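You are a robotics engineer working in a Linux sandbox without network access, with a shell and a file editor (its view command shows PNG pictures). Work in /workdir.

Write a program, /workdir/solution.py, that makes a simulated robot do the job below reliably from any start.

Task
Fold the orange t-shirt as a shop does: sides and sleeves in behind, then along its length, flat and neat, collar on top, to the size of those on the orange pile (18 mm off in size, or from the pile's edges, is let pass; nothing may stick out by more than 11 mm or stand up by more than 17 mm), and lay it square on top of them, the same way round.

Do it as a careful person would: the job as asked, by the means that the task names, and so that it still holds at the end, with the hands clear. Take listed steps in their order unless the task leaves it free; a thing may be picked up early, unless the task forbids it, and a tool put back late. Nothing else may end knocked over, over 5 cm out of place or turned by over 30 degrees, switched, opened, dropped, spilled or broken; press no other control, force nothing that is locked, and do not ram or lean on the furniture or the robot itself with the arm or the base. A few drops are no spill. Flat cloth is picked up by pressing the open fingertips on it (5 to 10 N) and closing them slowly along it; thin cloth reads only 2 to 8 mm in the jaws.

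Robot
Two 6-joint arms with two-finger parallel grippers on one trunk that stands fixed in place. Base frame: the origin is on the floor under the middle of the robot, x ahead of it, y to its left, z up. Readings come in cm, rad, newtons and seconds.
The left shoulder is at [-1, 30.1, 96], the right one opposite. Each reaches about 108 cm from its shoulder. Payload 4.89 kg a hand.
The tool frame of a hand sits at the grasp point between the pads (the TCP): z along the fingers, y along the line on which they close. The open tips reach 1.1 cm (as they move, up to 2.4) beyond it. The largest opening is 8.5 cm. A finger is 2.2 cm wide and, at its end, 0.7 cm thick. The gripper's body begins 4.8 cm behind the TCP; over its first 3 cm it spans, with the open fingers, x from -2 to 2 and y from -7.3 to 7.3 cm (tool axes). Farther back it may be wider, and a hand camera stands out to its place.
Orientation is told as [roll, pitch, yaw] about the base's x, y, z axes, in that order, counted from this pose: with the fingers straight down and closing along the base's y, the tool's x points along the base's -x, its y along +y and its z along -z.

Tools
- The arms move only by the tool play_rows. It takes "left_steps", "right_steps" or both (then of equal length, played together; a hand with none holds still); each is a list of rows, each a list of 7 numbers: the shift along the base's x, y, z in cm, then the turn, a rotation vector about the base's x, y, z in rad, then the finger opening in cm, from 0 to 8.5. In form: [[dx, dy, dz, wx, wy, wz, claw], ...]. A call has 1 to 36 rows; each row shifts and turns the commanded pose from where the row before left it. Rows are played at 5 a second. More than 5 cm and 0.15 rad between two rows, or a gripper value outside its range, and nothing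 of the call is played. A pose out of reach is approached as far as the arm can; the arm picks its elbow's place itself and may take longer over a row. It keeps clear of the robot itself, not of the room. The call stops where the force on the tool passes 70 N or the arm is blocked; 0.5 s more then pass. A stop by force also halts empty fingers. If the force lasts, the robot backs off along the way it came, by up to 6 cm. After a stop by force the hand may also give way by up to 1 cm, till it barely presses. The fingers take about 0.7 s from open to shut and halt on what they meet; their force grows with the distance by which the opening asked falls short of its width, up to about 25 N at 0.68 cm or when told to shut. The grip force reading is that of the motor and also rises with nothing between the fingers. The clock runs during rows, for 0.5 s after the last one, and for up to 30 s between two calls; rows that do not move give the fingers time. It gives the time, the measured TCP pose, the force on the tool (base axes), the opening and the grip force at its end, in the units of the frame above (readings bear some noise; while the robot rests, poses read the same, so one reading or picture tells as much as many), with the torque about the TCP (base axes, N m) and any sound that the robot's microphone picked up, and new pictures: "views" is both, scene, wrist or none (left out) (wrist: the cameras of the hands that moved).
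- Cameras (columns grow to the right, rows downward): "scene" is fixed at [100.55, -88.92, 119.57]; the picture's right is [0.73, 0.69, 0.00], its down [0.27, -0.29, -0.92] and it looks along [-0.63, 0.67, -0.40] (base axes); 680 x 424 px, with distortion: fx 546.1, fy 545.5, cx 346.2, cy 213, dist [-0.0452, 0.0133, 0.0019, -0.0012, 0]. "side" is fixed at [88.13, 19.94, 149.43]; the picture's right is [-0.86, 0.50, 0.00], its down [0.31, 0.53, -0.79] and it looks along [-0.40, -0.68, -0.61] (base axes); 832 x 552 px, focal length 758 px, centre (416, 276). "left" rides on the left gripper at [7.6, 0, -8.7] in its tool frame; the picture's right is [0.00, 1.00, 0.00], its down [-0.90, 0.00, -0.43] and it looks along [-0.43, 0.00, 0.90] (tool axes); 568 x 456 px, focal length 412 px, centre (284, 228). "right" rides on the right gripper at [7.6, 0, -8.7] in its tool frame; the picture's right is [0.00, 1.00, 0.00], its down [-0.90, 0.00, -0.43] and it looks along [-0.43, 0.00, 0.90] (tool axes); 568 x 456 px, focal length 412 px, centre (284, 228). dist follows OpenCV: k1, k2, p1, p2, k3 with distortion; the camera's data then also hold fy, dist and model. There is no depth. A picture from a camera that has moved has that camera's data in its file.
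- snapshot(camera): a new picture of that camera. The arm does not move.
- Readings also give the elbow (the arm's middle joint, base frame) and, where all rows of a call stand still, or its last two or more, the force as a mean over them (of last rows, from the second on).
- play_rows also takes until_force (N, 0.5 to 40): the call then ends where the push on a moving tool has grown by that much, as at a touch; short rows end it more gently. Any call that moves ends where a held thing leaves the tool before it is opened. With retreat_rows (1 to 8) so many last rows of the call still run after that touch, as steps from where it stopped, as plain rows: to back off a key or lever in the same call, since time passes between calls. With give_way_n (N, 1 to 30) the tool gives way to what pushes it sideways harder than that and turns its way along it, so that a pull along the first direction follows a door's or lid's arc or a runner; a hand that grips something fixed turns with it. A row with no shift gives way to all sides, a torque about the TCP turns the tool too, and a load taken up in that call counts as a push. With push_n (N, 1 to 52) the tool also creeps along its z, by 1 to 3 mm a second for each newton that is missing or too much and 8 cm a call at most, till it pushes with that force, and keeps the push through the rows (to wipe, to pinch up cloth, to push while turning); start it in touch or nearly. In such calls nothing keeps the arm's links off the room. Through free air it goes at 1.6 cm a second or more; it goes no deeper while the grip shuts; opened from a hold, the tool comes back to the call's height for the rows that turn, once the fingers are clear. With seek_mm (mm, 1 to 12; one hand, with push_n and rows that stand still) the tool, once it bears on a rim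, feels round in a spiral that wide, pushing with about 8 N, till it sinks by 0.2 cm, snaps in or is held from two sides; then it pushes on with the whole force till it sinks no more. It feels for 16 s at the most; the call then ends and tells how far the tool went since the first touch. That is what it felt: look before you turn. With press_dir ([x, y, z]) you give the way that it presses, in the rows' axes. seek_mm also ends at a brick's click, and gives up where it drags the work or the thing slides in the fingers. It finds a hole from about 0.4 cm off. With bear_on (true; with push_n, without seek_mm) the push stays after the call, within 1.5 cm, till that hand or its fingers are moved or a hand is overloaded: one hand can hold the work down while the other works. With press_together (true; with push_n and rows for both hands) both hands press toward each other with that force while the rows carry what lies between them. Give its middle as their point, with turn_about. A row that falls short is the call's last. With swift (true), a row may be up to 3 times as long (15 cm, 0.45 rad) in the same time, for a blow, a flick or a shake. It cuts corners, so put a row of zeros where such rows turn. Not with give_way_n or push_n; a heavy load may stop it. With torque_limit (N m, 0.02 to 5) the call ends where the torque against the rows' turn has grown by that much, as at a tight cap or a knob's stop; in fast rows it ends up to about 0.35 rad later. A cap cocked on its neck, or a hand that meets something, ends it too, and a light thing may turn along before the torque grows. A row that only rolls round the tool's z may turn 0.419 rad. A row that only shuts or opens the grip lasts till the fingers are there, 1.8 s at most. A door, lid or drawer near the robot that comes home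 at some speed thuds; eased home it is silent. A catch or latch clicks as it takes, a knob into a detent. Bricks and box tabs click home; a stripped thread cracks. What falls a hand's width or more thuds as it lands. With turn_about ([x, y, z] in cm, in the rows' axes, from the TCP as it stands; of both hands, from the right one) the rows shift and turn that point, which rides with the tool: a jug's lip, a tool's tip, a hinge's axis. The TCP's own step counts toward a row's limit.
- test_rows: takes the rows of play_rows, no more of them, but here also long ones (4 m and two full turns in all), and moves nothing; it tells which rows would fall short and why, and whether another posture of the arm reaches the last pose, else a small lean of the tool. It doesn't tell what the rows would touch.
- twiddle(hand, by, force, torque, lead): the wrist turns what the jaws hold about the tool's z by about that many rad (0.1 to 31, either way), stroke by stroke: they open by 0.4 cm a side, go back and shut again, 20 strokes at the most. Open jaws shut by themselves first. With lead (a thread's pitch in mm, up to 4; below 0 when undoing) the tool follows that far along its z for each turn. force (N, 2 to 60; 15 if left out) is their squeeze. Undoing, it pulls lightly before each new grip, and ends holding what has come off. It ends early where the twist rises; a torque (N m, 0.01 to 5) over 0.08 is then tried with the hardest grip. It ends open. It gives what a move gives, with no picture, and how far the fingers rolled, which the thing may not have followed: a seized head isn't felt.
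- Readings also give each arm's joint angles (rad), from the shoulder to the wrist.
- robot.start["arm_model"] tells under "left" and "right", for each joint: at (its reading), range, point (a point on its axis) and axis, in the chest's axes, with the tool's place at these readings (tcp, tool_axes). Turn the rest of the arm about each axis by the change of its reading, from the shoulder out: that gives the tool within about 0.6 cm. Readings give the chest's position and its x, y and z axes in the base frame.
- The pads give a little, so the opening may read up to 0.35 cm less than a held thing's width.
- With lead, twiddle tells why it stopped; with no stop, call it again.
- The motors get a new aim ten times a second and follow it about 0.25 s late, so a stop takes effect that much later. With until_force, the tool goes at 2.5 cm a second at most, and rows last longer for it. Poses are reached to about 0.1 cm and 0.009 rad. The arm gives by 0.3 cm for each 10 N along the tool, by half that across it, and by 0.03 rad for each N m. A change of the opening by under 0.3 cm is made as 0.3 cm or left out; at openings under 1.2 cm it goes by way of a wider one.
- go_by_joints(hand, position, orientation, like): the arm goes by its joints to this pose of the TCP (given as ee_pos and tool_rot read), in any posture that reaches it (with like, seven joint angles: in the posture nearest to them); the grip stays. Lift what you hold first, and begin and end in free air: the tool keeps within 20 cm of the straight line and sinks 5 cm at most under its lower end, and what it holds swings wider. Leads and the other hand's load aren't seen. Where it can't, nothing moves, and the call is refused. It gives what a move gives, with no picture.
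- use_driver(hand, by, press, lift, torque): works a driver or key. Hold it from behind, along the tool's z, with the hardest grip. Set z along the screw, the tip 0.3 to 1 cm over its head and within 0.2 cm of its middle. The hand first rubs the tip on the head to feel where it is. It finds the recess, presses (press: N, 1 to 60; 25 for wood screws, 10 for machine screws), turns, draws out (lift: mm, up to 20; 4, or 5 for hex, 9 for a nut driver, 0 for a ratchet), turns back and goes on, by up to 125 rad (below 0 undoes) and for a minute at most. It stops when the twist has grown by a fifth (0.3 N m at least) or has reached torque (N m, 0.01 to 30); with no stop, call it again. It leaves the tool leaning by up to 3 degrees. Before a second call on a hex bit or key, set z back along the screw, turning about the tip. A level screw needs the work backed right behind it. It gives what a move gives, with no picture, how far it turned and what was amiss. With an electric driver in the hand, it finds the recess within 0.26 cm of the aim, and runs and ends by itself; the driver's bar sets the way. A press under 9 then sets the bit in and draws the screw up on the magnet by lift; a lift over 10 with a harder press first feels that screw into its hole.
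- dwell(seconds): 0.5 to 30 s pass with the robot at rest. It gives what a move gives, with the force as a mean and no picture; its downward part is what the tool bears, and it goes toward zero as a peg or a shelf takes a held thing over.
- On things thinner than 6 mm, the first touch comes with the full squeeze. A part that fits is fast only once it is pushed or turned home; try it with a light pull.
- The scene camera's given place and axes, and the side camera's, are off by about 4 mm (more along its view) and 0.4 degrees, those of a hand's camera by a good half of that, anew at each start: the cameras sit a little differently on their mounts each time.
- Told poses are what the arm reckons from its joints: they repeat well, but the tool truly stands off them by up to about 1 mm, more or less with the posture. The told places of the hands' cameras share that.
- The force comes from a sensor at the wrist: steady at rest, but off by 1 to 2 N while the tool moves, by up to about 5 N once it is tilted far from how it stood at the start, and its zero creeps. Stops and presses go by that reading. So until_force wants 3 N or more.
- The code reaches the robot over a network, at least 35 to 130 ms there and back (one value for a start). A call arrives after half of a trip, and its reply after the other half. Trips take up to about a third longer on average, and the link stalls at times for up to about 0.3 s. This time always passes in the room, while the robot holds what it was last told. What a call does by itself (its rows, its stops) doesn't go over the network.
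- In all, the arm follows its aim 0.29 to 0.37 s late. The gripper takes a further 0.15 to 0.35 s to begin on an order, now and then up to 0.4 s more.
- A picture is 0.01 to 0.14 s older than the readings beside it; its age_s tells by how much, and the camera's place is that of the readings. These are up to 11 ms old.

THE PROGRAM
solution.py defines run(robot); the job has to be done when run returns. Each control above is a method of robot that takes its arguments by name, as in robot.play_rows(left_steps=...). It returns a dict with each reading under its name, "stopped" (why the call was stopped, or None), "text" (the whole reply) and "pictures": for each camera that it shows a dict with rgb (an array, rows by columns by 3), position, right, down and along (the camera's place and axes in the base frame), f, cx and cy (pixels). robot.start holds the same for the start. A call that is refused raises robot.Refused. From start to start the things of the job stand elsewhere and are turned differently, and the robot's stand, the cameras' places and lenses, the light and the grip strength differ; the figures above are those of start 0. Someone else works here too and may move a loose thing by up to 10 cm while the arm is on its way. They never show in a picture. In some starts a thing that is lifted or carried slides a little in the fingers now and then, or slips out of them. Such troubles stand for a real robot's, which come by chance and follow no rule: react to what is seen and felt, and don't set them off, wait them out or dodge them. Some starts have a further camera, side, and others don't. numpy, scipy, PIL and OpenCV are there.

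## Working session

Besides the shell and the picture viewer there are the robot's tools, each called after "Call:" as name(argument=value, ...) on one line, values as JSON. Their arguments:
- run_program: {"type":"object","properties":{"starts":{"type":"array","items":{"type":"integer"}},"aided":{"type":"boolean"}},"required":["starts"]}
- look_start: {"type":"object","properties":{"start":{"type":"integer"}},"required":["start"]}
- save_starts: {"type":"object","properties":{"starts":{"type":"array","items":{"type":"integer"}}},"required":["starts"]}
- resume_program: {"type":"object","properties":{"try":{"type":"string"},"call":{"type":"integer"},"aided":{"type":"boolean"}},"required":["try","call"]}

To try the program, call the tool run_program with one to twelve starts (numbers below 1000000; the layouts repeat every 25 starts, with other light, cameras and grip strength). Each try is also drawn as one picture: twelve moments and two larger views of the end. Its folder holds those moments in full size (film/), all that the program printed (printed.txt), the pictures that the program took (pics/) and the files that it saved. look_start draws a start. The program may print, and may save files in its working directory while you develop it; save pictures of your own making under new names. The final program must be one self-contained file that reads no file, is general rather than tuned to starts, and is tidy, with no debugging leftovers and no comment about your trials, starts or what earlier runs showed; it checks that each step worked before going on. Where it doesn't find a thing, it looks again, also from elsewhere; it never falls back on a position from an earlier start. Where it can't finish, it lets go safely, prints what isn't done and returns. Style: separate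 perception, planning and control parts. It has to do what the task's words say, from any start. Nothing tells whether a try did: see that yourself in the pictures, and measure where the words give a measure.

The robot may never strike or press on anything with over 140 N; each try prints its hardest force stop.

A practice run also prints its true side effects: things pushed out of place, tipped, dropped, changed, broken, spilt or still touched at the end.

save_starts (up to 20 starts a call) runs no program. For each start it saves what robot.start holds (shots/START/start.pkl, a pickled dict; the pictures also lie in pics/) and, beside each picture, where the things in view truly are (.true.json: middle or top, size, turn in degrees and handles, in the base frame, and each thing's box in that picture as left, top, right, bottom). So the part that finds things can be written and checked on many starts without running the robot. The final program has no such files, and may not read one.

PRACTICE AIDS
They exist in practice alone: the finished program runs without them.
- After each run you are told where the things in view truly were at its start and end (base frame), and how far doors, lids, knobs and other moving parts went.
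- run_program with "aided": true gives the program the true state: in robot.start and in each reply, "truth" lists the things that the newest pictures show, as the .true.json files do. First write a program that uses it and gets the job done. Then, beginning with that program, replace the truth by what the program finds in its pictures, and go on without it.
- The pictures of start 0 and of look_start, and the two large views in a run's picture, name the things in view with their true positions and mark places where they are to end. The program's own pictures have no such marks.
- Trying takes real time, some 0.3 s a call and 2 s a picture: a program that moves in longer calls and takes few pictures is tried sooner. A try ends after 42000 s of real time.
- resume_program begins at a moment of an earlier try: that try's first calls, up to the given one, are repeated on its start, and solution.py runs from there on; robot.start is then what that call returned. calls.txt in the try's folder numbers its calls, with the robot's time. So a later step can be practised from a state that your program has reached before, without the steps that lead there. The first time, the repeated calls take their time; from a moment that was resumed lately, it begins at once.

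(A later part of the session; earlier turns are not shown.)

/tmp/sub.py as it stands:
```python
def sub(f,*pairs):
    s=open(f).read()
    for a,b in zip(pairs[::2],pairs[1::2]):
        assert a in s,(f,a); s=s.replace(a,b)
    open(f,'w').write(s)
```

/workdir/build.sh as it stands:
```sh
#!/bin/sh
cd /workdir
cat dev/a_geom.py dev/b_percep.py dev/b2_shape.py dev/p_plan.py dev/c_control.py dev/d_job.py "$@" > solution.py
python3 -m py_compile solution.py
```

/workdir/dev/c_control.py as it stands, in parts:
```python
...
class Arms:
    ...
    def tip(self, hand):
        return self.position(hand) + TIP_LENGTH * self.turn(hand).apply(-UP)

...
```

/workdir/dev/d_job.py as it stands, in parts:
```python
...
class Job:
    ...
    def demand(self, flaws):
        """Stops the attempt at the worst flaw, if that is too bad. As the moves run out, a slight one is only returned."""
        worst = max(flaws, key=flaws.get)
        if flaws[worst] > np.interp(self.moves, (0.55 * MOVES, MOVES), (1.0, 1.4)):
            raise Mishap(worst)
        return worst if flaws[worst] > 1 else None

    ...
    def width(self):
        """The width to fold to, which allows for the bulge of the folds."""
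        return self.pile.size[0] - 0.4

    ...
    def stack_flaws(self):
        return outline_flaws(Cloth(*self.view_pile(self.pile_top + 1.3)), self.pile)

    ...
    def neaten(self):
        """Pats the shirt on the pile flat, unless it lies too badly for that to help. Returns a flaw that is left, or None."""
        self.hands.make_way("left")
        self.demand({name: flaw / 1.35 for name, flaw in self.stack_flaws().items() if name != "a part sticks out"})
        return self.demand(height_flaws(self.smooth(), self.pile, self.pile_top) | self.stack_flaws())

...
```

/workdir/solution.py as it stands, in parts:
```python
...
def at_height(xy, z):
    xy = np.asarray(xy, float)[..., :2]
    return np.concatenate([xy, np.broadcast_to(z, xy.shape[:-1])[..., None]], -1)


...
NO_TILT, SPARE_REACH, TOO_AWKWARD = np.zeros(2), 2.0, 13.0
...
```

```bash
cd /workdir && cat dev/c_control.py; cat dev/x_debug.py dev/f_full.py
```

```text
# ---------------------------------------------------------------- control
ROWS_PER_CALL = 36


def tip_length(opening):
    """How far the fingertips reach beyond the TCP at an opening."""
    return TIP_LENGTH - (5.72 - np.sqrt(5.72 ** 2 - (opening / 2 - 0.49) ** 2))


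def rows_through(poses, openings):
    """The rows that lead through poses given as (place of the shut fingertips, yaw, tilt)."""
    places = [tip - TIP_LENGTH * finger_direction(tilt) for tip, _, tilt in poses]
    turns = [attitude(yaw, tilt) for _, yaw, tilt in poses]
    return [[*(q - p), *(b * a.inv()).as_rotvec(), opening]
            for p, q, a, b, opening in zip(places, places[1:], turns, turns[1:], openings)]


class Arms:
    """Moves the two hands and keeps the newest readings."""

    def __init__(self, robot):
        self.robot = robot
        self.reading = dict(robot.start)
        self.grip = {h: 0.0 if self.reading[h + "_grip_force"] > 8 else min(self.opening(h), WIDE_OPEN) for h in HANDS}
        self.yaw = {h: self.reading[h + "_tool_rot"][2] for h in HANDS}

    def position(self, hand):
        return np.array(self.reading[hand + "_ee_pos"], float)

    def turn(self, hand):
        return Rotation.from_euler("xyz", self.reading[hand + "_tool_rot"])

    def tip(self, hand):
        return self.position(hand) + TIP_LENGTH * self.turn(hand).apply(-UP)

    def force(self, hand):
        return np.array(self.reading[hand + "_contact_force"], float)

    def opening(self, hand):
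        return float(self.reading[hand + "_opening"])

    def holds(self, hand):
        return self.grip[hand] == 0 and self.opening(hand) > 0.08

    def play(self, rows, **options):
        """Plays rows, given by hand; returns why they were stopped, or None."""
        count = len(next(iter(rows.values())))
        for first in range(0, count, ROWS_PER_CALL):
            steps = {h + "_steps": np.asarray(r, float)[first:first + ROWS_PER_CALL].tolist() for h, r in rows.items()}
            try:
                reply = self.robot.play_rows(**steps, **options)
            except self.robot.Refused as refusal:
                raise Mishap(f"a motion was refused: {refusal}") from refusal
            self.reading.update(reply)
            for hand in rows:
                played = np.array(steps[hand + "_steps"])
                expected = self.yaw[hand] + played[:, 5].sum()
                self.grip[hand], self.yaw[hand] = played[-1, 6], expected + wrap(self.present_yaw(hand) - expected)
            if reply["stopped"]:
                return reply["stopped"]
        return None

    def present_yaw(self, hand):
        _, _, z, w = self.turn(hand).as_quat()
        return 2 * np.arctan2(z, w)

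    def present_tilt(self, hand):
        swing = (self.turn(hand) * attitude(-self.present_yaw(hand))).as_rotvec()
        return np.array([-swing[1], swing[0]])

    def rows_along(self, routes, speed, spare=SPARE_REACH):
        """Rows that take hands together through lists of (tip, yaw, tilt); they lean as needed to keep some reach spare."""
        stops = {h: [[*self.tip(h), self.yaw[h], *self.present_tilt(h)]] for h in routes}
        for waypoint in zip(*routes.values()):
            tips = [tip for tip, _, _ in waypoint]
            for hand, (tip, yaw, tilt) in zip(routes, waypoint):
                stops[hand].append([*tip, yaw, *easy_tilt(hand, tip, tilt + splay(tip, tips), spare=spare)[0]])
        stops = {h: np.array(s) for h, s in stops.items()}
        legs = np.array([np.diff(s, axis=0) for s in stops.values()])
        spans = np.maximum(np.linalg.norm(legs[..., :3], axis=-1) / (speed / 5), np.linalg.norm(legs[..., 3:], axis=-1) / 0.135)
        marks = np.concatenate([[0], np.cumsum(spans.max(0) + 1e-3)])
        pace = np.ones(int(np.ceil(marks[-1] + 1)))
        pace[[0, -1]] = 0.5
        times = np.concatenate([[0], np.cumsum(pace)]) * marks[-1] / pace.sum()
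        rows = {}
        for hand, table in stops.items():
            states = np.transpose([np.interp(times, marks, column) for column in table.T])
            rows[hand] = rows_through([(s[:3], s[3], s[4:]) for s in states], itertools.repeat(self.grip[hand]))
        return rows

    def travel(self, routes, speed=22.0, spare=SPARE_REACH):
        """Follows routes to their ends. Open hands go on where they have only lost touch with something."""
        for _ in range(3):
            stopped = self.play(self.rows_along(routes, speed, spare))
            if stopped and not ("left the tool" in stopped and all(self.grip[h] for h in routes)):
                raise Mishap(stopped)
            if max(distance(self.tip(h), route[-1][0]) for h, route in routes.items()) < 1.0:
                return
            routes = {h: route[-1:] for h, route in routes.items()}
        if max(distance(self.tip(h), route[-1][0]) for h, route in routes.items()) > 5.0:
            raise Mishap("a place is out of reach")

    def picture(self, hand):
        return self.robot.snapshot(camera=hand)["pictures"][hand]


class Hands:
    """The things that the hands do."""

    def __init__(self, arms):
        self.arms, self.table_z = arms, USUAL_TABLE_HEIGHT
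        self.lanes = {"left": max(arms.tip("left")[1], 20), "right": arms.tip("right")[1]}

    def raised(self, hand, height=16.0):
        tip = self.arms.tip(hand)
        return at_height(tip, max(tip[2], self.table_z + height)), self.arms.yaw[hand], self.arms.present_tilt(hand)

    def untangle(self):
        """Draws one hand after the other level toward its own side, for arms that are in each other's way."""
        for hand, limit in (("left", self.lanes["left"] + 40), ("right", self.lanes["right"] - 8)):
            tip, yaw, tilt = self.raised(hand, 8)
            aside = np.clip(SIDE[hand] * (limit - tip[1]), 0, 25) * np.array([0, SIDE[hand], 0])
            with contextlib.suppress(Mishap):
                self.arms.travel({hand: [(tip + share * aside, yaw, tilt) for share in (0.1, 1)]})

    def fly(self, goals):
        """Takes empty hands up and over to goals, given as (tip, yaw, tilt)."""
        try:
            self.arms.travel({hand: [self.raised(hand), goal] for hand, goal in goals.items()})
        except Mishap:
            self.untangle()
            self.arms.travel({hand: [self.raised(hand), goal] for hand, goal in goals.items()})

    def make_way(self, *hands):
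        """Takes idle hands out of the way."""
        rest = {"left": (44, self.lanes["left"] + 18), "right": (44, self.lanes["right"] - 8)}
        if hands:
            self.fly({hand: (at_height(rest[hand], self.table_z + 42), 0.0, NO_TILT) for hand in hands})

    def photograph(self, places, aim):
        """Pictures from hands held at places, or as near as they reach, and turned toward the line x = aim."""
        goals = {}
        for hand, place in places.items():
            self.arms.grip[hand] = WIDE_OPEN
            tip = np.array(place, float)
            while True:
                pitch = 0.445 - np.arctan2(aim - tip[0] + 4, tip[2] + 12 - self.table_z)
                if Posture(hand, tip, np.array([-pitch, 0])).margin() > 2.2 or tip[0] < 38:
                    break
                tip -= (1.0, 0.0, 0.2)
            goals[hand] = tip, 0.0, np.array([-pitch, 0])
        with contextlib.suppress(Mishap):
            self.fly(goals)
        return [self.arms.picture(hand) for hand in places]

    def feel(self, hand, xy):
        """The level of what lies at a place, by a light touch."""
        arms = self.arms
        arms.grip[hand] = 3.0
        arms.travel({hand: [(at_height(xy, self.table_z + height), 0.0, NO_TILT) for height in (22, 10)]})
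        touched = arms.play({hand: [[0, 0, -0.5, 0, 0, 0, 3.0]] * ROWS_PER_CALL}, until_force=4.0)
        z = arms.tip(hand)[2] + TIP_LENGTH - tip_length(3.0)
        arms.travel({hand: [self.raised(hand, 30)]})
        if not touched:
            raise Mishap("the table can't be felt")
        return z

    def pinch_poses(self, hand, grasp, yaw, lean, openings):
        """The tool's (tip, yaw, tilt) at each opening while the pinning finger stays in its place."""
        poses, support = [], self.table_z + grasp.level
        place, dips = at_height(grasp.xy, support), np.minimum(grasp.dip / np.maximum(openings, 0.9), 0.3)
        tilt = easy_tilt(hand, place, lean + dips[0] * np.array(grasp.sweep), yaw)[0]
        for opening, more in zip(openings, np.diff(dips, prepend=dips[0])):
            deeper = tilt + min(more, 0.14) * np.array(grasp.sweep)
            tilt = deeper if Posture(hand, place, deeper).margin() > 0.5 else tilt
            closing = attitude(yaw, tilt).apply((0, 1, 0))
            sweep = closing * np.sign(closing[:2] @ grasp.sweep)
            middle = at_height(grasp.xy, support + grasp.thickness) - sweep * opening / 2
            if not poses:
                rise = max(support + 0.1 + abs(closing[2]) * opening / 2 - middle[2], 0)
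            poses.append((middle + rise * UP + finger_direction(tilt) * (TIP_LENGTH - tip_length(opening)), yaw, tilt))
        return poses

    def pinch(self, move, hands):
        """Presses the open fingertips on the cloth and shuts them."""
        grasps = {hand: move.grasps[hand] for hand in hands}
        arms, routes, rows = self.arms, {}, {}
        force = max(g.force for g in grasps.values())
        steps = int(np.ceil((max(g.opening for g in grasps.values()) - 1.4) / 1.65))
        for hand, grasp in grasps.items():
            arms.grip[hand] = grasp.opening
            lean = splay(grasp.xy, [g.xy for g in move.grasps.values()])
            openings = [*np.linspace(grasp.opening, 1.4, steps + 1), 0, 0]
            poses = self.pinch_poses(hand, grasp, move.yaws[hand], lean, np.maximum(openings, grasp.thickness))
            tip, yaw, tilt = poses[0]
            routes[hand] = [(tip + height * UP, yaw, tilt - lean) for height in (14, 3.5)]
            rows[hand] = np.array(rows_through(poses, openings[1:]))
            rows[hand][:-1, 2] += 0.02
        arms.travel(routes, spare=0.4)
        arms.play({h: [[0, 0, -0.5, 0, 0, 0, g.opening]] * 7 for h, g in grasps.items()}, until_force=force)
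        for _ in range(4):
            arms.play({h: [[0, 0, 0, 0, 0, 0, g.opening]] * 3 for h, g in grasps.items()}, push_n=force)
            if min(arms.force(hand)[2] for hand in grasps) > force / 2:
                break
        arms.play(rows)
        if not all(arms.holds(hand) for hand in grasps):
            raise EmptyPinch("a pinch caught nothing")

    def pat(self, hand, places, yaw):
        """Presses cloth down lightly at places (x, y, z), one after the other."""
        arms = self.arms
        arms.grip[hand] = 1.6
        for place in places:
            arms.travel({hand: [(place + height * UP, yaw, NO_TILT) for height in (7, 1.2)]})
            arms.play({hand: [[0, 0, -0.5, 0, 0, 0, 1.6]] * 12}, until_force=6.0)
            arms.travel({hand: [(place + 7 * UP, yaw, NO_TILT)]}, 10)

    def push(self, hand, box, way, length):
        """Slides a stack along one of its axes, with both fingertips against the foot of its side."""
        self.arms.grip[hand] = 8.0
        behind = box.frame.origin - way * (np.abs(box.frame.local(box.frame.origin + way)) @ box.size / 2 + 1.3)

        low, yaw = self.table_z + 0.5 + tip_length(8.0) - TIP_LENGTH, wrap(angle_of(way), np.pi)

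        def route(*steps):
            return {hand: [(at_height(behind + along * way, low + height), yaw, NO_TILT) for along, height in steps]}

        self.fly({hand: route((-3, 18))[hand][0]})
        self.arms.travel(route((-3, 5), (-3, 0)), 12)
        self.arms.travel(route(*((along, 0) for along in np.linspace(0, length, 5))), 7)
        self.arms.travel(route((length - 3, 0.5), (length - 4, 18)), 12)

    def stretch(self, slack):
        """Parts the hands till the cloth between them is taut, by `slack` at most; returns each one's shift."""
        arms = self.arms
        line = (arms.tip("left") - arms.tip("right"))[:2]
        across, steps = at_height(unit(line), 0), int(np.ceil(slack))
        if steps > 1 and arms.play({h: [[*(SIDE[h] * across * slack / steps / 2), 0, 0, 0, 0]] * steps for h in HANDS}, until_force=3.5):
            slack = max(distance(arms.tip("left"), arms.tip("right")) - np.linalg.norm(line) - 1.2, 0.5)
        return {hand: SIDE[hand] * across * slack / 2 for hand in HANDS}

    def follow(self, routes, speed):
        """Carries the cloth along routes; the motion stops with a mishap if it leaves the fingers."""
        self.arms.travel({hand: [(tip, yaw, NO_TILT) for tip, yaw in route] for hand, route in routes.items()}, speed)

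    def let_go(self, hands, release):
        """Opens the fingers, lifting a leaning hand so that its lower finger doesn't dig in, and rises."""
        arms, way = self.arms, at_height(release.way, 0)
        steps, rows = int(np.ceil(release.opening / 1.4)), {}
        for hand in hands:
            rise = max(abs(arms.turn(hand).apply((0, 1, 0))[2]) * release.opening / 2 - 0.3, 0.06)
            step = (way * release.shift + rise * UP) / steps
            rows[hand] = [[*step, 0, 0, 0, release.opening * (i + 1) / steps] for i in range(steps)]
        arms.play(rows)
        exit_path = ((0.8, 0.1), (1.0, 1.0), (1.1, 4), (1.1, 9))
        routes = {hand: [(arms.tip(hand) + share * release.stroke * way + rise * UP, arms.yaw[hand], NO_TILT)
                         for share, rise in exit_path] for hand in hands}
        arms.play(arms.rows_along(routes, 8))

    def perform(self, move):
        """Carries a planned move out."""
        self.make_way(*(hand for hand in HANDS if hand not in move.grasps))
        self.pinch(move, move.grasps)
        scant = [hand for hand, grasp in move.grasps.items() if self.arms.opening(hand) < grasp.bulk]
        if scant:
            self.let_go(scant, Release(stroke=0.0))
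            self.pinch(move, scant)
        if move.lift:
            self.follow(move.lift, move.lift_speed)
            if not all(self.arms.holds(hand) for hand in move.grasps):
                raise Mishap("the shirt slipped out")
        shifts = self.stretch(move.slack) if move.slack else dict.fromkeys(HANDS, 0.0)
        self.follow({hand: [(tip + shifts[hand], yaw) for tip, yaw in route] for hand, route in move.lay.items()}, move.lay_speed)
        self.let_go(list(move.grasps), move.release)

    def put_down(self, place):
        """Lets go of whatever is still held; from higher up it is first brought low over a free place."""
        arms = self.arms
        empty = [hand for hand in HANDS if arms.grip[hand] == 0 and not arms.holds(hand)]
        holding = [hand for hand in HANDS if arms.holds(hand)]
        if empty:
            self.let_go(empty, Release(opening=5.0))
        if holding and max(arms.tip(hand)[2] for hand in holding) > self.table_z + 14:
            self.make_way(*empty)
            shift = at_height(place - np.mean([arms.tip(hand)[:2] for hand in holding], 0), 0)
            tips = {hand: arms.tip(hand) + shift for hand in holding}
            routes = {hand: [(at_height(tip, z), arms.yaw[hand], NO_TILT) for z in (tip[2], self.table_z + 8)] for hand, tip in tips.items()}
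            arms.play(arms.rows_along(routes, 18))
        if holding:
            self.let_go(holding, Release(opening=5.0))


import time


class Spy:
    """Development wrapper: logs every call."""
    def __init__(s, robot):
        s.r = robot; s.start = robot.start; s.t0 = time.time(); s.n = 0; s.truth = robot.start.get('truth'); s.Refused = robot.Refused; s.k = 0
        s.f = open('log.txt', 'w')
    def note(s, *a):
        print(*a, file=s.f, flush=True)
    def __getattr__(s, name):
        def call(**k):
            res = getattr(s.r, name)(**k); s.n += 1
            if res.get('truth'): s.truth = res['truth']
            if name == 'snapshot': s.note(f"#{s.n} snap {k['camera']}")
            elif name == 'test_rows': s.note(f"#{s.n} test", res['text'][:200])
            elif 'clock' in res:
                hs = [h for h in HANDS if h + '_steps' in k] or HANDS
                opts = {a: b for a, b in k.items() if not a.endswith('_steps')}
                s.note(f"#{s.n} [{time.time()-s.t0:.0f}s] t={res['clock']} n={len(k.get(hs[0]+'_steps',[]))}", opts or '', res['stopped'] or '',
                       *[f"{h[0].upper()}{np.round(res[h+'_ee_pos'],1).tolist()} {np.round(res[h+'_tool_rot'],2).tolist()} F{res[h+'_contact_force']} o{res[h+'_opening']} g{res[h+'_grip_force']}".replace(', ', ',') for h in hs],
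                       *[l for l in res['text'].split('\n') if 'short' in l or 'sound' in l])
            return res
        return call
    def shirt(s):
        return next((t for t in s.truth or [] if t['name'] == 'orange t-shirt'), None)
    def show(s, view, name, marks=(), lines=(), mask=None):
        im = np.ascontiguousarray(view.rgb[..., ::-1])
        s.k += 1
        cv2.imwrite(f'raw{s.k:02d}_{name}.png', im)
        t = s.shirt()
        if t:
            for p, l in zip(t['own_corners'] + [t['neck']], ['H', 'h', 'S', 's', 'N']):
                cv2.circle(im, s.px(p), 2, (255, 0, 0), -1); cv2.putText(im, l, s.px(p), 0, .45, (255, 0, 0), 1)
            s.note('  truth', s.k, name, {a: t[a] for a in ('own_corners', 'neck', 'top_z', 'lies_open', 'corners')})
        s.last = (f'top{s.k:02d}_{name}.png', im)
        s.add(marks, lines)
    def px(s, p):
        return tuple(int(round(float(c))) for c in xy_to_cell(np.asarray(p)[:2])[::-1])
    def add(s, marks=(), lines=(), colour=(255, 255, 0)):
        name, im = s.last
        for p in marks: cv2.circle(im, s.px(p), 4, (0, 255, 0), 1)
        for l in lines: cv2.polylines(im, [np.array([s.px(p) for p in l])], False, colour, 1)
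        cv2.imwrite(name, im)


def dense(P, n=12):
    return np.vstack([a + (b - a) * np.linspace(0, 1, n)[:, None] for a, b in zip(P, np.roll(P, -1, 0))])


def spy(robot):
    global SPY
    SPY = Spy(robot); SPY.step = 'survey'; SPY.piles = None; SPY.view = None

    def hook(cls, name, before=None, after=None):
        old = getattr(cls, name)
        def new(self, *a, **k):
            if before: before(self, *a, **k)
            r = old(self, *a, **k)
            if after: after(self, r, *a, **k)
            return r
        setattr(cls, name, new)

    def viewed(v, *a, **k):
        SPY.view = v
        piles = [(t['centre'][:2], t['yaw']) for t in SPY.truth or [] if t['name'].startswith('folded')]
        if piles and piles != SPY.piles: SPY.note('  TRUEPILE', piles); SPY.piles = piles

    def looked(j, r, *a, **k):
        spreading = SPY.step in ('ends', 'cuffs', 'side', 'hem')
        if spreading:
            flat, cr = j.cloth.drapes; d = flat if flat.match > cr[0].match - .02 else cr[0]
        SPY.show(SPY.view, SPY.step.replace(' ', ''), lines=[d.place(dense(OUTLINE))] if spreading else [])
        SPY.note('  LOOK', SPY.k, SPY.step, 'area', round(j.cloth.mask.sum() * CELL ** 2), *(('flat', round(flat.match, 3), 'creased', round(cr[0].match, 3), 'face_up', j.cloth.face_up(d), 'FLAT' if j.cloth.flat_frame else '') if spreading else ()))

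    def moving(h, move):
        SPY.step = move.name
        SPY.note('MOVE', move.name, {n: (g.xy.round(1).tolist(), move.lay[n][-1][0].round(1).tolist()) for n, g in move.grasps.items()}, 'way', np.round(move.release.way, 2), 'slack', round(move.slack, 1))
        if hasattr(SPY, 'last'):
            SPY.add(lines=[np.array([g.xy + normal_of(g.ridge) * g.opening / 2, g.xy - normal_of(g.ridge) * g.opening / 2, g.xy, g.xy + g.ridge]) - np.array(g.sweep) * g.opening / 2 for g in move.grasps.values()], colour=(0, 255, 0))

    def locating(j, up, low, high):
        c = j.cloth; f = c.locate(up, low, high)
        SPY.note('  LOCATE', f.origin.round(1), round(np.degrees(angle_of(f.up)), 1), 'match', round(c.match(f, low, high), 3))
        for sg in (1, -1): SPY.note('    side', sg, c.profile(f, 0, sg, range(2, 45, 4)).round(1).tolist())
        for sg in (1, -1): SPY.note('    end', sg, c.profile(f, 1, sg, range(-9, 10, 3)).round(1).tolist())
        SPY.add(lines=[f.world(np.clip(dense(OUTLINE), (low, -9), (high, 99)))])

    def relieved(j, r):
        SPY.rk = SPY.__dict__.get('rk', 0) + 1
        paint = cv2.applyColorMap(np.clip((r.z - r.top() + 2.5) / 4.5 * 255, 0, 255).astype(np.uint8), cv2.COLORMAP_TURBO) * r.known[..., None]
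        rgb = r.laid([np.asarray(p['rgb']) for p in r.pictures], np.where(r.known, r.z, r.top() - 1))[1][..., ::-1]
        cv2.imwrite(f'relief{SPY.rk:02d}_{SPY.step.replace(" ", "")}.png', np.hstack([a.swapaxes(0, 1)[::-1, ::-1] for a in (rgb, paint)]))
        SPY.note('  RELIEF', SPY.rk, 'top', round(r.top(), 2), 'peaks', [(j.pile.frame.local(p[:2]).round().tolist(), round(float(p[2]), 1)) for p in r.peaks(r.top() + .6)], 'known', round(r.known.sum() * r.STEP ** 2), 'true top', (SPY.shirt() or {}).get('top_z'))

    def piled(j, r, z):
        if SPY.step in ('stack', 'squaring'):
            pile = j.pile
            SPY.show(r[0], 'placed', lines=[pile.frame.world(np.array([(1, 1), (1, -1), (-1, -1), (-1, 1), (1, 1)]) * pile.size / 2)])
            report_box(Cloth(*r), pile)
            t = SPY.shirt()
            if t: SPY.note('  TRUE corners in pile frame', pile.frame.local(np.array(t['corners'])[:, :2]).round(1).tolist(), 'neck', pile.frame.local(t['neck'][:2]).round(1), t['neck'][2], 'top', t['top_z'])

    def failing(h, place):
        import sys
        SPY.note('PUTDOWN', sys.exc_info()[1])

    hook(TopView, '__init__', after=viewed)
    hook(Job, 'locate', before=locating); hook(Job, 'look', after=looked); hook(Job, 'relief', after=relieved); hook(Job, 'view_pile', after=piled)
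    hook(Job, 'demand', before=lambda j, flaws: SPY.note('  DEMAND', j.moves, {k: round(float(v), 2) for k, v in flaws.items()}))
    hook(Job, 'find_pile', after=lambda j, r: SPY.note('  PILE', r, j.pile.frame.origin.round(1), round(np.degrees(angle_of(j.pile.frame.up)) - 90, 1), j.pile.size.round(1), 'top', round(j.pile_top, 2), j.table))
    hook(Cloth, 'box', after=lambda c, b, up: report_box(c, b))
    hook(Hands, 'perform', before=moving); hook(Hands, 'put_down', before=failing)
    return SPY


def report_box(c, b):
    f = b.frame
    SPY.note('  BOX', f.origin.round(1), round(np.degrees(angle_of(f.up)), 1), b.size.round(1))
    for sg in (1, -1): SPY.note('    side', sg, c.profile(f, 0, sg, range(-10, 11, 2)).round(1).tolist())
    for sg in (1, -1): SPY.note('    end', sg, c.profile(f, 1, sg, range(-9, 10, 3)).round(1).tolist())


plain_run = run


MOVES = 24


def run(robot):
    robot = spy(robot)
    old = Job.demand
    def demand(j, flaws):
        n, j.moves = j.moves, 0
        try: old(j, flaws)
        finally: j.moves = n
    Job.demand = demand
    plain_run(robot)
```

```bash
cd /workdir && cat /tmp/sub.py; python3 - <<'E'
import sys; sys.path.insert(0,'/tmp')
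from sub import sub
sub('dev/d_job.py', 'return self.pile.size[0] - 0.4', 'return self.pile.size[0] - 1.0',
 '''self.demand({name: flaw / 1.35 for name, flaw in self.stack_flaws().items() if name != "a part sticks out"})''',
 '''self.demand({name: flaw / 1.6 for name, flaw in self.stack_flaws().items()})''')
E
./build.sh; awk 'length>140' solution.py; cat tools/mock.py | head -80; cat tools/measure.py
```

```text
def sub(f,*pairs):
    s=open(f).read()
    for a,b in zip(pairs[::2],pairs[1::2]):
        assert a in s,(f,a); s=s.replace(a,b)
    open(f,'w').write(s)
            routes = {hand: [(at_height(tip, z), arms.yaw[hand], NO_TILT) for z in (tip[2], self.table_z + 8)] for hand, tip in tips.items()}
"""Kinematic stand-in for the robot; the table picture follows what the job means to do."""
import sys,os,pickle,time; sys.path.insert(0,'/workdir')
import numpy as np, cv2
from scipy.spatial.transform import Rotation as R
import solution as S
L={0:((76,-80),-77,46,20),1:((59,-34.4),-112,25.75,65.5),3:((57,-37.2),-99,30.75,55),4:((49.4,-38.6),-85,20.5,59.75),6:((82.6,-29.9),-84,46,68),7:((50.9,-16),-117,21,75),8:((41.6,-20.6),-92,20.75,69.75),12:((80.7,-10.3),-65,46,80),17:((64.8,-41.2),-113,35.5,59.75),21:((65.4,-46),-98,35,55),9:((65.1,-18.1),-109,30,73)}
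class Refused(Exception): pass
class Mock:
    Refused=Refused
    def __init__(s,k):
        s.c,s.yaw,s.near,s.left=L[k]
        s.p={'left':np.array([53.,s.left-42,101]),'right':np.array([56.,s.left-85,105])}; s.R={h:R.identity() for h in s.p}; s.o={h:8.5 for h in s.p}
        s.clock=0; s.start=s.reply(); s.start['pictures']={}; s.worst=0
        s.paint(); s.show(S.Frame((s.near+32,s.c[1]+36),(1,0)).world([(0,13),(6,3),(12,0),(5,-5),(0,-11),(-5,-3),(-11,2),(-4,5)]))
    def paint(s):
        s.base=np.full((*S.MAP_SHAPE,3),60,np.uint8); s.fill(s.base,[(s.near,s.left),(s.near+72,s.left),(s.near+72,s.left-130),(s.near,s.left-130)],(200,190,175))
        f=S.Frame(s.c,S.heading(np.radians(s.yaw+90))); s.fill(s.base,f.world(np.array([(1,1),(1,-1),(-1,-1),(-1,1)])*(10.3,11.6)),(200,90,30))
        for r in (4,5,6): cv2.polylines(s.base,[s.px(f.world((0,11.6)+r*S.heading(np.linspace(np.pi,2*np.pi,20))))],False,(150,60,20),1)
    def px(s,P): return np.stack(S.xy_to_cell(P)[::-1],-1).round().astype(np.int32)
    def fill(s,im,P,c): cv2.fillPoly(im,[s.px(P)],c)
    def show(s,P,crown=None):
        s.shown=P,crown; s.im=s.base.copy(); s.fill(s.im,P,(200,90,30))
        if crown is not None: s.fill(s.im,crown+np.array([(4,4),(4,-4),(-4,-4),(-4,4)]),(210,200,190))
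    def reply(s):
        d={'stopped':None,'text':'every row is in reach','clock':round(s.clock,1),'pictures':{}}
        for h in s.p:
            d.update({h+'_ee_pos':s.p[h].tolist(),h+'_tool_rot':s.R[h].as_euler('xyz').tolist(),h+'_contact_force':[0,0,6*(s.p[h][2]<83)],h+'_opening':max(s.o[h],.3),h+'_grip_force':40 if s.o[h]==0 else 0})
        return d
    def play_rows(s,left_steps=None,right_steps=None,**k):
        if left_steps and right_steps: assert len(left_steps)==len(right_steps)
        for h,rows in (('left',left_steps),('right',right_steps)):
            if not rows: continue
            assert 1<=len(rows)<=36
            for r in rows:
                assert np.linalg.norm(r[:3])<=5 and np.linalg.norm(r[3:6])<=.15 and 0<=r[6]<=8.5,r
                s.p[h]=s.p[h]+r[:3]; s.R[h]=R.from_rotvec(r[3:6])*s.R[h]; s.o[h]=r[6]
            n=len(rows)
        s.clock+=n/5+.6
        d=s.reply()
        if 'until_force' in k and any(r and r[0][2]<0 for r in (left_steps,right_steps)):
            for h,rows in (('left',left_steps),('right',right_steps)):
                fl=76.3+4.1*(np.linalg.norm(s.p[h][:2]-s.c)<8)
                if rows and s.p[h][2]<fl: s.p[h][2]=fl; d=s.reply(); d['stopped']='touch'
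        return d
    def test_rows(s,**k): return {'text':'every row is in reach','stopped':None}
    def dwell(s,**k): return s.reply()
    def snapshot(s,camera):
        d=s.reply()
        if camera in s.p:
            A=s.R[camera].as_matrix()@np.diag([-1,1,-1]); c=dict(position=s.p[camera]+A@[7.6,0,-8.7],right=A@[0,1,0],down=A@[-.903,0,-.43],along=A@[-.43,0,.903],f=412.,cx=284.,cy=228.)
            v,u=np.indices((456,568)); ray=c['along']+((u+.5-284)/412)[...,None]*c['right']+((v+.5-228)/412)[...,None]*c['down']
            z=77 if s.p[camera][2]<118 and camera=='right' else 74.6
            P=c['position']+ray*((z-c['position'][2])/ray[...,2])[...,None]; r,cc=S.xy_to_cell(P[...,:2])
            c['rgb']=cv2.remap(s.im,cc.astype(np.float32),r.astype(np.float32),cv2.INTER_LINEAR); d['pictures']={camera:c}
        return d
k=int(sys.argv[1]); m=Mock(k); O=S.OUTLINE; st={}
def dense(P,n=12): return np.vstack([a+(b-a)*np.linspace(0,1,n)[:,None] for a,b in zip(P,np.roll(P,-1,0))])
SQ=np.array([(1,1),(1,-1),(-1,-1),(-1,1)])
p0=S.Hands.perform
def perform(h,mv):
    p0(h,mv); end=np.mean([r[-1][0][:2] for r in mv.lay.values()],0); drag=np.array(mv.release.way)
    if mv.name=='string': m.show(S.Frame(end,-drag).world([(0,-2),(9,30),(0,50),(-9,30)]))
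    elif mv.name in('ends','cuffs','side'): m.show(S.Frame(end-34*drag,drag).world(np.clip(dense(O),(-99,0),(99,34))))
    elif mv.name=='hem': f=S.Frame(end+2*drag,-drag); m.show(f.world(O),f.world(S.PRINT_MIDDLE))
    elif mv.name=='crease':
        a=S.normal_of(drag); up=a*np.sign(-a[0]); sg=np.sign(drag@S.normal_of(up)); st['f']=f=S.Frame(end-22*up-10.2*drag,up)
        m.show(f.world(np.clip(dense(O),(-99 if sg>0 else -10.2,0),(10.2 if sg>0 else 99,99))))
    elif mv.name=='side fold': m.show(st['f'].world(np.clip(dense(O),(-10.2,0),(10.2,99))))
    elif mv.name=='drawing': st['f']=f=S.Frame(mv.outcome-23.5*mv.up,mv.up); m.show(f.world(np.clip(dense(O),(-10.2,0),(10.2,99))))
    elif mv.name=='length fold': f=S.Frame(end+3.4*drag,-drag); m.show(f.world(SQ*(10.4,11.6)+(0,11.6)),f.world((0,18)))
    else: m.show(S.Frame(end-7*drag,drag).world(SQ*(10.4,11.9)),end-12*drag)
S.Hands.perform=perform
pu0=S.Hands.push
def push(h,hand,box,way,length):
    pu0(h,hand,box,way,length); m.c=np.array(m.c)+way*length; P,cr=m.shown; on=np.linalg.norm(P.mean(0)-box.frame.origin)<8
    m.paint(); m.show(P+on*way*length,cr+on*way*length)
S.Hands.push=push
r0=S.Relief.__init__
def rinit(r,pics,frame,lo,hi):
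    r0(r,pics,frame,lo,lo+.3); r.z=np.full(r.z.shape,76.3 if lo<73.9 else 80.3); r.known=(np.abs(r.uv)<10).all(-1)
"""Measures the end state of runs from their last pictures against the true pile (by layout)."""
import sys,glob,json,os,re; sys.path.insert(0,'/workdir'); sys.path.insert(0,'tools')
import numpy as np, cv2, solution as S
from vz import *
def true_pile(k):
    for f in sorted(glob.glob('shots/*/pics/*.true.json')+glob.glob('shots/*/*.true.json')):
        if int(f.split('/')[1])%25!=k: continue
        t=json.load(open(f)); t=t if isinstance(t,list) else t.get('things',[])
        p=[a for a in t if a['name'].startswith('folded') and a['centre'][2]>76]
        if p: return p[0]['centre'][:2],p[0]['yaw']
    for f in sorted(glob.glob('runs/0[0-9][0-9]_start[0-9]*/log.txt')):
        if int(f.split('/')[1].split('start')[1].split('_')[0])%25!=k: continue
        for l in open(f):
            if 'TRUEPILE' in l: return eval(l.split('TRUEPILE')[1])[0]
def pic(f):
    d=json.load(open(f[:-4]+'.json')); d={k:np.array(v) if isinstance(v,list) else v for k,v in d.items()}
    d['rgb']=np.ascontiguousarray(cv2.imread(f)[...,::-1]); return d
ims=[]
for run in sys.argv[1:]:
    n=int(run.split('start')[1].strip('/')); c,yaw=true_pile(n%25)
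    box=S.Box(S.Frame(c,S.heading(np.radians(yaw+90))),np.array([21.5,24.4]))
    P=[pic(f) for f in sorted(glob.glob(run+'/pics/*_right.png'),key=lambda f:int(os.path.basename(f).split('_')[0]))[-9:]]
    i=max(i for i in range(len(P)-2) if P[i]['position'][1]-P[i+2]['position'][1]>12)
    r=S.Relief(P[i:i+3],box.frame,74.1,84.1)
    v=S.TopView(P[-1:],79.4); b=min(v.blobs(),key=lambda b:S.distance(S.points_of(b),c).min()); cl=S.Cloth(v,b)
    own=cl.box(box.frame.up); sp=np.arange(-8,8.1,1)
    med=[np.median(sg*cl.profile(box.frame,ax,sg,sp))-box.size[ax]/2 for ax in (0,1) for sg in (1,-1)]
    loc=box.frame.local(cl.points); mx=[(sg*loc[:,ax]).max()-box.size[ax]/2 for ax in (0,1) for sg in (1,-1)]
    pk=r.peaks(r.top()+.3)
    print(n,'size',own.size.round(1),'turn',round(np.degrees(S.wrap(S.angle_of(own.frame.up)-S.angle_of(box.frame.up))),1),'edges(L,R,collar,fold) median',np.round(med,1),'max',np.round(mx,1),'own stick',round(own.outside(cl.points).max(),1),'top',round(r.top(),1),'peak',round(pk[0][2],1) if pk else None)
    rgb=r.laid([p['rgb'] for p in P[-1:]*3],79.6)[0] if False else cv2.remap(P[-1]['rgb'],S.project(P[-1],S.at_height(r.xy,79.4)),None,cv2.INTER_CUBIC)
    paint=(cv2.applyColorMap(np.clip((r.z-78)/4.5*255,0,255).astype(np.uint8),cv2.COLORMAP_TURBO)*r.known[...,None])[...,::-1]
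    out=[]
    for a in (rgb,paint):
        a=np.ascontiguousarray(a.swapaxes(0,1)[::-1,::-1]); h=(box.size/2/r.STEP).round().astype(int)
        cv2.rectangle(a,(143-h[0],143-h[1]),(143+h[0],143+h[1]),(0,255,255),1); out.append(a[16:-16,24:-24])
    ims.append(label(np.hstack(out),str(n)))
save('view/m.jpg',tile(ims,3,330))
```

```bash
cd /workdir && python3 tools/measure.py runs/047_start* 2>&1 | tail -40; cat runs/047_start304/printed.txt; ls runs/047_start304
```

```text
300 size [20.8 24.4] turn 6.4 edges(L,R,collar,fold) median [ 0.1 -0.6 -0.  -0.7] max [ 0.9  0.4  0.8 -0.1] own stick 0.1 top 80.2 peak 81.0
301 size [21.8 25.4] turn -0.1 edges(L,R,collar,fold) median [-0.   0.3 -0.3 -0.1] max [0.4 0.9 0.9 0.1] own stick 0.5 top 80.2 peak 80.9
302 size [20.9 24.4] turn 0.9 edges(L,R,collar,fold) median [-0.3 -0.2 -1.  -0.9] max [ 0.1  0.4 -0.2  0. ] own stick 0.8 top 80.1 peak 80.8
303 size [20.7 24.7] turn -1.1 edges(L,R,collar,fold) median [-0.6 -0.3 -0.7  0.2] max [ 0.4 -0.2  0.1  0.3] own stick 0.8 top 80.3 peak 80.9
304 size [23.4 24.6] turn -1.6 edges(L,R,collar,fold) median [ 1.2  0.7 -0.6 -0.5] max [1.4 1.1 0.4 0.1] own stick 0.3 top 80.1 peak 80.9
305 size [20.6 24. ] turn -2.1 edges(L,R,collar,fold) median [-1.1  0.1 -0.4 -0.8] max [ 0.   0.4  0.2 -0.3] own stick 0.6 top 80.3 peak 81.1
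306 size [20.8 23.9] turn 2.4 edges(L,R,collar,fold) median [-1.2  0.6 -1.8  0.7] max [-1.1  1.4 -1.   1. ] own stick 0.4 top 80.1 peak 80.9
307 size [20.5 23.9] turn -4.0 edges(L,R,collar,fold) median [-0.3 -0.6 -0.5 -0.7] max [ 0.4  0.2  0.3 -0.4] own stick 0.2 top 80.1 peak 80.8
308 size [21.4 23.9] turn -1.6 edges(L,R,collar,fold) median [-0.6  0.4 -0.8 -0.5] max [-0.1  0.8 -0.2 -0.3] own stick 0.6 top 80.0 peak 80.6
309 size [22.1 24.4] turn 1.8 edges(L,R,collar,fold) median [-0.   0.7 -1.5 -0.4] max [0.1 1.5 0.2 0.4] own stick 0.5 top 80.0 peak 80.6
310 size [21.7 24.3] turn 1.5 edges(L,R,collar,fold) median [ 0.   0.2 -1.2  0. ] max [ 0.3  0.7 -0.1  0.2] own stick 0.5 top 80.3 peak 80.9
312 size [21.8 25.6] turn 2.0 edges(L,R,collar,fold) median [-0.   0.3 -1.2  1.4] max [ 0.3  0.6 -0.5  1.5] own stick 0.1 top 79.8 peak 80.7
The shirt lies folded on the pile.
calls.txt
film
film.png
pics
printed.txt
raw01_c6.png
raw02_c20.png
raw03_c35.png
raw04_c50.png
raw05_c65.png
raw06_c80.png
raw07_c95.png
raw08_c110.png
raw09_c125.png
raw10_c138.png
raw11_c151.png
solution.py
story.txt
```

```bash
cd /workdir && python3 - <<'E'
import sys; sys.path.insert(0,'/tmp')
from sub import sub
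sub('dev/d_job.py', 'return self.pile.size[0] - 1.0', 'return self.pile.size[0] - 0.9')
sub('dev/c_control.py','''            routes = {hand: [(at_height(tip, z), arms.yaw[hand], NO_TILT) for z in (tip[2], self.table_z + 8)] for hand, tip in tips.items()}
''','''            routes = {h: [(at_height(tip, z), arms.yaw[h], NO_TILT) for z in (tip[2], self.table_z + 8)] for h, tip in tips.items()}
''')
E
./build.sh; awk 'length>140' solution.py; python3 -m pyflakes solution.py 2>&1 | head; nproc; for k in 0 4 6 7 8 12 21; do (timeout 560 python3 tools/mock.py $k > /tmp/mock$k.txt 2>&1 &) ; done; sleep 240; tail -n 4 /tmp/mock*.txt
```

```text
python3.13: No module named pyflakes
2
==> /tmp/mock0.txt <==
The shirt lies folded on the pile.
ok 0 358 71

==> /tmp/mock12.txt <==
The shirt lies folded on the pile.
ok 12 280 47

==> /tmp/mock21.txt <==
The shirt lies folded on the pile.
ok 21 276 72

==> /tmp/mock4.txt <==
The shirt lies folded on the pile.
ok 4 274 70

==> /tmp/mock6.txt <==
The shirt lies folded on the pile.
ok 6 275 69

==> /tmp/mock7.txt <==
The shirt lies folded on the pile.
ok 7 268 50

==> /tmp/mock8.txt <==
The shirt lies folded on the pile.
ok 8 272 72
```

Call:
run_program(starts=[311,313,314,315,316,317,318,319,320,321,322,323])

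```text
start 311: the program ran to its end; ended at 1315 s after 571 calls; force stops 0; side effects: none; picture: runs/048_start311/film.png
truly, at the start (base frame, cm): orange t-shirt middle [63.2, 9.9, 77.5], its own corners (two of the hem, then the upper outer ends) [[55.3, 11.9, 74.2], [63.1, 12.3, 74.1], [62.9, -0.1, 74.1], [58.6, 18.2, 74.3]], the middle of its top edge [71.3, 3.1, 74.2], 17% lying open; folded orange t-shirt middle [56.5, -23.6, 77.1], turned -93.0 degrees; folded orange t-shirt middle [57.4, -23.6, 75.0], turned -95.0 degrees
truly, at the end (base frame, cm): orange t-shirt middle [55.7, -23.5, 79.2], its own corners (two of the hem, then the upper outer ends) [[68.9, -20.1, 79.1], [67.4, -28.6, 79.1], [57.8, -18.3, 79.6], [55.6, -26.2, 79.5]], the middle of its top edge [66.9, -21.7, 79.3], 29% lying open; folded orange t-shirt middle [56.5, -23.6, 77.1], turned -93.0 degrees
Attempt 1 fell short: a part stands up.
The shirt lies folded on the pile.

start 313: the program ran to its end; ended at 514 s after 229 calls; force stops 0; side effects: none; picture: runs/048_start313/film.png
truly, at the start (base frame, cm): orange t-shirt middle [60.9, -5.1, 77.5], its own corners (two of the hem, then the upper outer ends) [[53.2, -2.7, 74.2], [61.0, -2.8, 74.1], [60.0, -15.1, 74.1], [56.9, 3.4, 74.3]], the middle of its top edge [68.6, -12.5, 74.2], 17% lying open; folded orange t-shirt middle [56.1, -29.5, 77.1], turned -100.0 degrees; folded orange t-shirt middle [57.1, -29.9, 75.0], turned -103.0 degrees
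truly, at the end (base frame, cm): orange t-shirt middle [55.4, -29.8, 79.2], its own corners (two of the hem, then the upper outer ends) [[68.1, -29.1, 79.3], [66.8, -36.9, 78.8], [57.7, -25.4, 79.4], [55.7, -35.8, 79.7]], the middle of its top edge [65.9, -32.1, 79.3], 28% lying open
The shirt lies folded on the pile.

start 314: the program ran to its end; ended at 1890 s after 819 calls; force stops 0; side effects: none; picture: runs/048_start314/film.png
truly, at the start (base frame, cm): orange t-shirt middle [58.5, -2.4, 77.5], its own corners (two of the hem, then the upper outer ends) [[50.4, -2.7, 74.2], [57.8, -0.2, 74.1], [61.1, -12.0, 74.1], [51.7, 4.3, 74.3]], the middle of its top edge [68.2, -6.7, 74.2], 17% lying open; folded orange t-shirt middle [52.0, -32.1, 77.1], turned -61.0 degrees; folded orange t-shirt middle [52.6, -31.3, 75.0], turned -64.0 degrees
truly, at the end (base frame, cm): orange t-shirt middle [51.1, -32.2, 79.2], its own corners (two of the hem, then the upper outer ends) [[59.0, -20.9, 78.9], [61.7, -32.5, 79.2], [52.2, -27.3, 79.6], [53.0, -34.7, 79.4]], the middle of its top edge [59.8, -27.1, 78.9], 28% lying open; folded orange t-shirt middle [52.1, -32.1, 77.1], turned -61.0 degrees
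Attempt 1 fell short: a part stands up.
Attempt 2 fell short: a part sticks out.
Attempt 3 fell short: a part sticks out.
The shirt lies folded on the pile.

start 315: the program ran to its end; ended at 866 s after 383 calls; force stops 0; side effects: none; picture: runs/048_start315/film.png
truly, at the start (base frame, cm): orange t-shirt middle [55.7, -5.2, 77.5], its own corners (two of the hem, then the upper outer ends) [[47.8, -3.7, 74.2], [55.6, -2.9, 74.1], [56.0, -15.2, 74.1], [50.7, 2.8, 74.3]], the middle of its top edge [64.2, -11.7, 74.2], 17% lying open; folded orange t-shirt middle [50.7, -39.7, 77.1], turned -87.0 degrees; folded orange t-shirt middle [51.8, -39.1, 75.0], turned -89.0 degrees
truly, at the end (base frame, cm): orange t-shirt middle [49.9, -39.2, 79.2], its own corners (two of the hem, then the upper outer ends) [[61.5, -34.1, 79.2], [60.6, -43.2, 79.3], [52.2, -34.5, 79.7], [51.8, -42.9, 78.6]], the middle of its top edge [60.3, -38.2, 79.0], 28% lying open; folded orange t-shirt middle [50.8, -39.7, 77.1], turned -87.0 degrees; folded orange t-shirt middle [51.8, -39.1, 75.0], turned -89.0 degrees
Attempt 1 fell short: it overhangs the pile.
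The shirt lies folded on the pile.

start 316: the program ran to its end; ended at 429 s after 191 calls; force stops 0; side effects: none; picture: runs/048_start316/film.png
truly, at the start (base frame, cm): orange t-shirt middle [70.0, 2.9, 77.5], its own corners (two of the hem, then the upper outer ends) [[62.4, 0.1, 74.2], [68.7, 4.8, 74.1], [75.5, -5.5, 74.1], [61.5, 7.1, 74.3]], the middle of its top edge [80.6, 1.8, 74.2], 17% lying open; folded orange t-shirt middle [55.4, -34.8, 77.1], turned -109.0 degrees; folded orange t-shirt middle [56.4, -34.6, 75.0], turned -112.0 degrees
truly, at the end (base frame, cm): orange t-shirt middle [54.2, -34.6, 79.3], its own corners (two of the hem, then the upper outer ends) [[66.5, -33.2, 78.9], [64.7, -41.1, 79.1], [57.9, -29.9, 79.0], [53.5, -40.8, 79.6]], the middle of its top edge [64.7, -39.0, 78.8], 27% lying open; folded orange t-shirt middle [55.4, -34.8, 77.1], turned -109.0 degrees
The shirt lies folded on the pile.

start 317: the program ran to its end; ended at 539 s after 236 calls; force stops 0; side effects: none; picture: runs/048_start317/film.png
truly, at the start (base frame, cm): orange t-shirt middle [61.2, -3.1, 77.5], its own corners (two of the hem, then the upper outer ends) [[53.2, -1.7, 74.2], [61.0, -0.8, 74.1], [61.6, -13.1, 74.1], [56.1, 4.9, 74.3]], the middle of its top edge [69.8, -9.4, 74.2], 17% lying open; folded orange t-shirt middle [64.8, -41.2, 77.1], turned -113.0 degrees; folded orange t-shirt middle [65.8, -40.8, 75.0], turned -115.0 degrees
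truly, at the end (base frame, cm): orange t-shirt middle [64.2, -41.0, 79.2], its own corners (two of the hem, then the upper outer ends) [[77.2, -43.1, 78.9], [74.1, -49.8, 79.1], [62.4, -39.2, 78.6], [62.6, -47.9, 79.6]], the middle of its top edge [75.3, -44.3, 80.0], 28% lying open
The shirt lies folded on the pile.

start 318: the program ran to its end; ended at 401 s after 188 calls; force stops 0; side effects: none; picture: runs/048_start318/film.png
truly, at the start (base frame, cm): orange t-shirt middle [62.1, 1.6, 77.5], its own corners (two of the hem, then the upper outer ends) [[54.0, 1.3, 74.2], [61.4, 3.8, 74.1], [64.7, -8.1, 74.1], [55.3, 8.3, 74.3]], the middle of its top edge [71.8, -2.7, 74.2], 17% lying open; folded orange t-shirt middle [52.2, -33.2, 77.1], turned -75.0 degrees; folded orange t-shirt middle [53.2, -31.9, 75.0], turned -77.0 degrees
truly, at the end (base frame, cm): orange t-shirt middle [51.0, -33.4, 79.2], its own corners (two of the hem, then the upper outer ends) [[59.9, -27.8, 79.2], [63.0, -32.7, 79.5], [51.7, -27.4, 79.5], [55.2, -36.9, 79.0]], the middle of its top edge [62.0, -31.3, 79.5], 26% lying open; folded orange t-shirt middle [52.2, -33.2, 77.1], turned -75.0 degrees; folded orange t-shirt middle [53.2, -31.9, 75.0], turned -77.0 degrees
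The shirt lies folded on the pile.

start 319: the program ran to its end; ended at 553 s after 251 calls; force stops 0; side effects: none; picture: runs/048_start319/film.png
truly, at the start (base frame, cm): orange t-shirt middle [54.4, -9.5, 77.5], its own corners (two of the hem, then the upper outer ends) [[46.3, -9.1, 74.2], [53.9, -7.2, 74.1], [56.1, -19.3, 74.1], [48.2, -2.2, 74.3]], the middle of its top edge [63.7, -14.6, 74.2], 17% lying open; folded orange t-shirt middle [48.5, -36.8, 77.1], turned -90.0 degrees; folded orange t-shirt middle [49.4, -36.5, 75.0], turned -93.0 degrees
truly, at the end (base frame, cm): orange t-shirt middle [47.7, -37.2, 79.2], its own corners (two of the hem, then the upper outer ends) [[59.9, -31.4, 78.4], [59.6, -43.4, 79.6], [47.9, -35.0, 78.6], [48.6, -41.8, 79.7]], the middle of its top edge [58.9, -37.7, 78.7], 28% lying open; folded orange t-shirt middle [48.6, -36.8, 77.1], turned -90.0 degrees; folded orange t-shirt middle [49.4, -36.5, 75.0], turned -93.0 degrees
The shirt lies folded on the pile.

start 320: the program ran to its end; ended at 496 s after 230 calls; force stops 0; side effects: none; picture: runs/048_start320/film.png
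truly, at the start (base frame, cm): orange t-shirt middle [62.0, -2.5, 77.5], its own corners (two of the hem, then the upper outer ends) [[54.4, 0.2, 74.2], [62.3, -0.2, 74.1], [60.8, -12.5, 74.1], [58.3, 6.2, 74.3]], the middle of its top edge [69.4, -10.2, 74.2], 17% lying open; folded orange t-shirt middle [58.0, -30.3, 77.1], turned -106.0 degrees; folded orange t-shirt middle [58.9, -30.4, 75.0], turned -109.0 degrees
truly, at the end (base frame, cm): orange t-shirt middle [56.9, -30.1, 79.1], its own corners (two of the hem, then the upper outer ends) [[69.8, -30.5, 78.3], [65.8, -38.8, 79.2], [61.1, -27.2, 79.0], [56.4, -37.0, 79.6]], the middle of its top edge [67.9, -34.1, 78.7], 29% lying open
The shirt lies folded on the pile.

start 321: the program ran to its end; ended at 580 s after 263 calls; force stops 0; side effects: none; picture: runs/048_start321/film.png
truly, at the start (base frame, cm): orange t-shirt middle [64.3, -7.8, 77.5], its own corners (two of the hem, then the upper outer ends) [[56.5, -6.0, 74.2], [64.3, -5.5, 74.1], [64.2, -17.9, 74.1], [59.7, 0.4, 74.3]], the middle of its top edge [72.5, -14.6, 74.2], 17% lying open; folded orange t-shirt middle [65.3, -46.0, 77.1], turned -98.0 degrees; folded orange t-shirt middle [66.3, -46.4, 75.0], turned -100.0 degrees
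truly, at the end (base frame, cm): orange t-shirt middle [64.8, -46.1, 79.2], its own corners (two of the hem, then the upper outer ends) [[78.8, -43.0, 79.1], [75.6, -51.4, 79.1], [65.6, -41.5, 79.4], [64.8, -51.0, 79.0]], the middle of its top edge [75.8, -47.8, 79.0], 27% lying open
Attempt 1 fell short: the hem is crooked.
The shirt lies folded on the pile.

start 322: the program ran to its end; ended at 889 s after 406 calls; force stops 0; side effects: none; picture: runs/048_start322/film.png
truly, at the start (base frame, cm): orange t-shirt middle [59.7, -5.4, 77.5], its own corners (two of the hem, then the upper outer ends) [[51.7, -4.6, 74.2], [59.4, -3.1, 74.1], [60.9, -15.4, 74.1], [54.0, 2.1, 74.3]], the middle of its top edge [68.7, -11.1, 74.2], 17% lying open; folded orange t-shirt middle [62.4, -41.4, 77.1], turned -109.0 degrees; folded orange t-shirt middle [63.4, -41.3, 75.0], turned -112.0 degrees
truly, at the end (base frame, cm): orange t-shirt middle [61.4, -40.8, 79.2], its own corners (two of the hem, then the upper outer ends) [[74.0, -42.9, 79.3], [70.6, -51.8, 79.0], [64.5, -37.4, 79.2], [59.9, -45.8, 80.0]], the middle of its top edge [71.9, -44.3, 79.6], 28% lying open
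Attempt 1 fell short: it overhangs the pile.
The shirt lies folded on the pile.

start 323: the program ran to its end; ended at 460 s after 207 calls; force stops 0; side effects: none; picture: runs/048_start323/film.png
truly, at the start (base frame, cm): orange t-shirt middle [66.6, -14.4, 77.5], its own corners (two of the hem, then the upper outer ends) [[58.8, -12.2, 74.2], [66.6, -12.1, 74.1], [66.0, -24.4, 74.1], [62.2, -6.0, 74.3]], the middle of its top edge [74.5, -21.5, 74.2], 17% lying open; folded orange t-shirt middle [64.7, -45.4, 77.1], turned -71.0 degrees; folded orange t-shirt middle [65.6, -44.2, 75.0], turned -74.0 degrees
truly, at the end (base frame, cm): orange t-shirt middle [63.7, -46.1, 79.3], its own corners (two of the hem, then the upper outer ends) [[73.0, -38.7, 78.5], [75.2, -47.2, 79.2], [64.7, -43.6, 78.7], [66.0, -50.7, 80.0]], the middle of its top edge [74.7, -42.1, 78.3], 28% lying open
The shirt lies folded on the pile.
```

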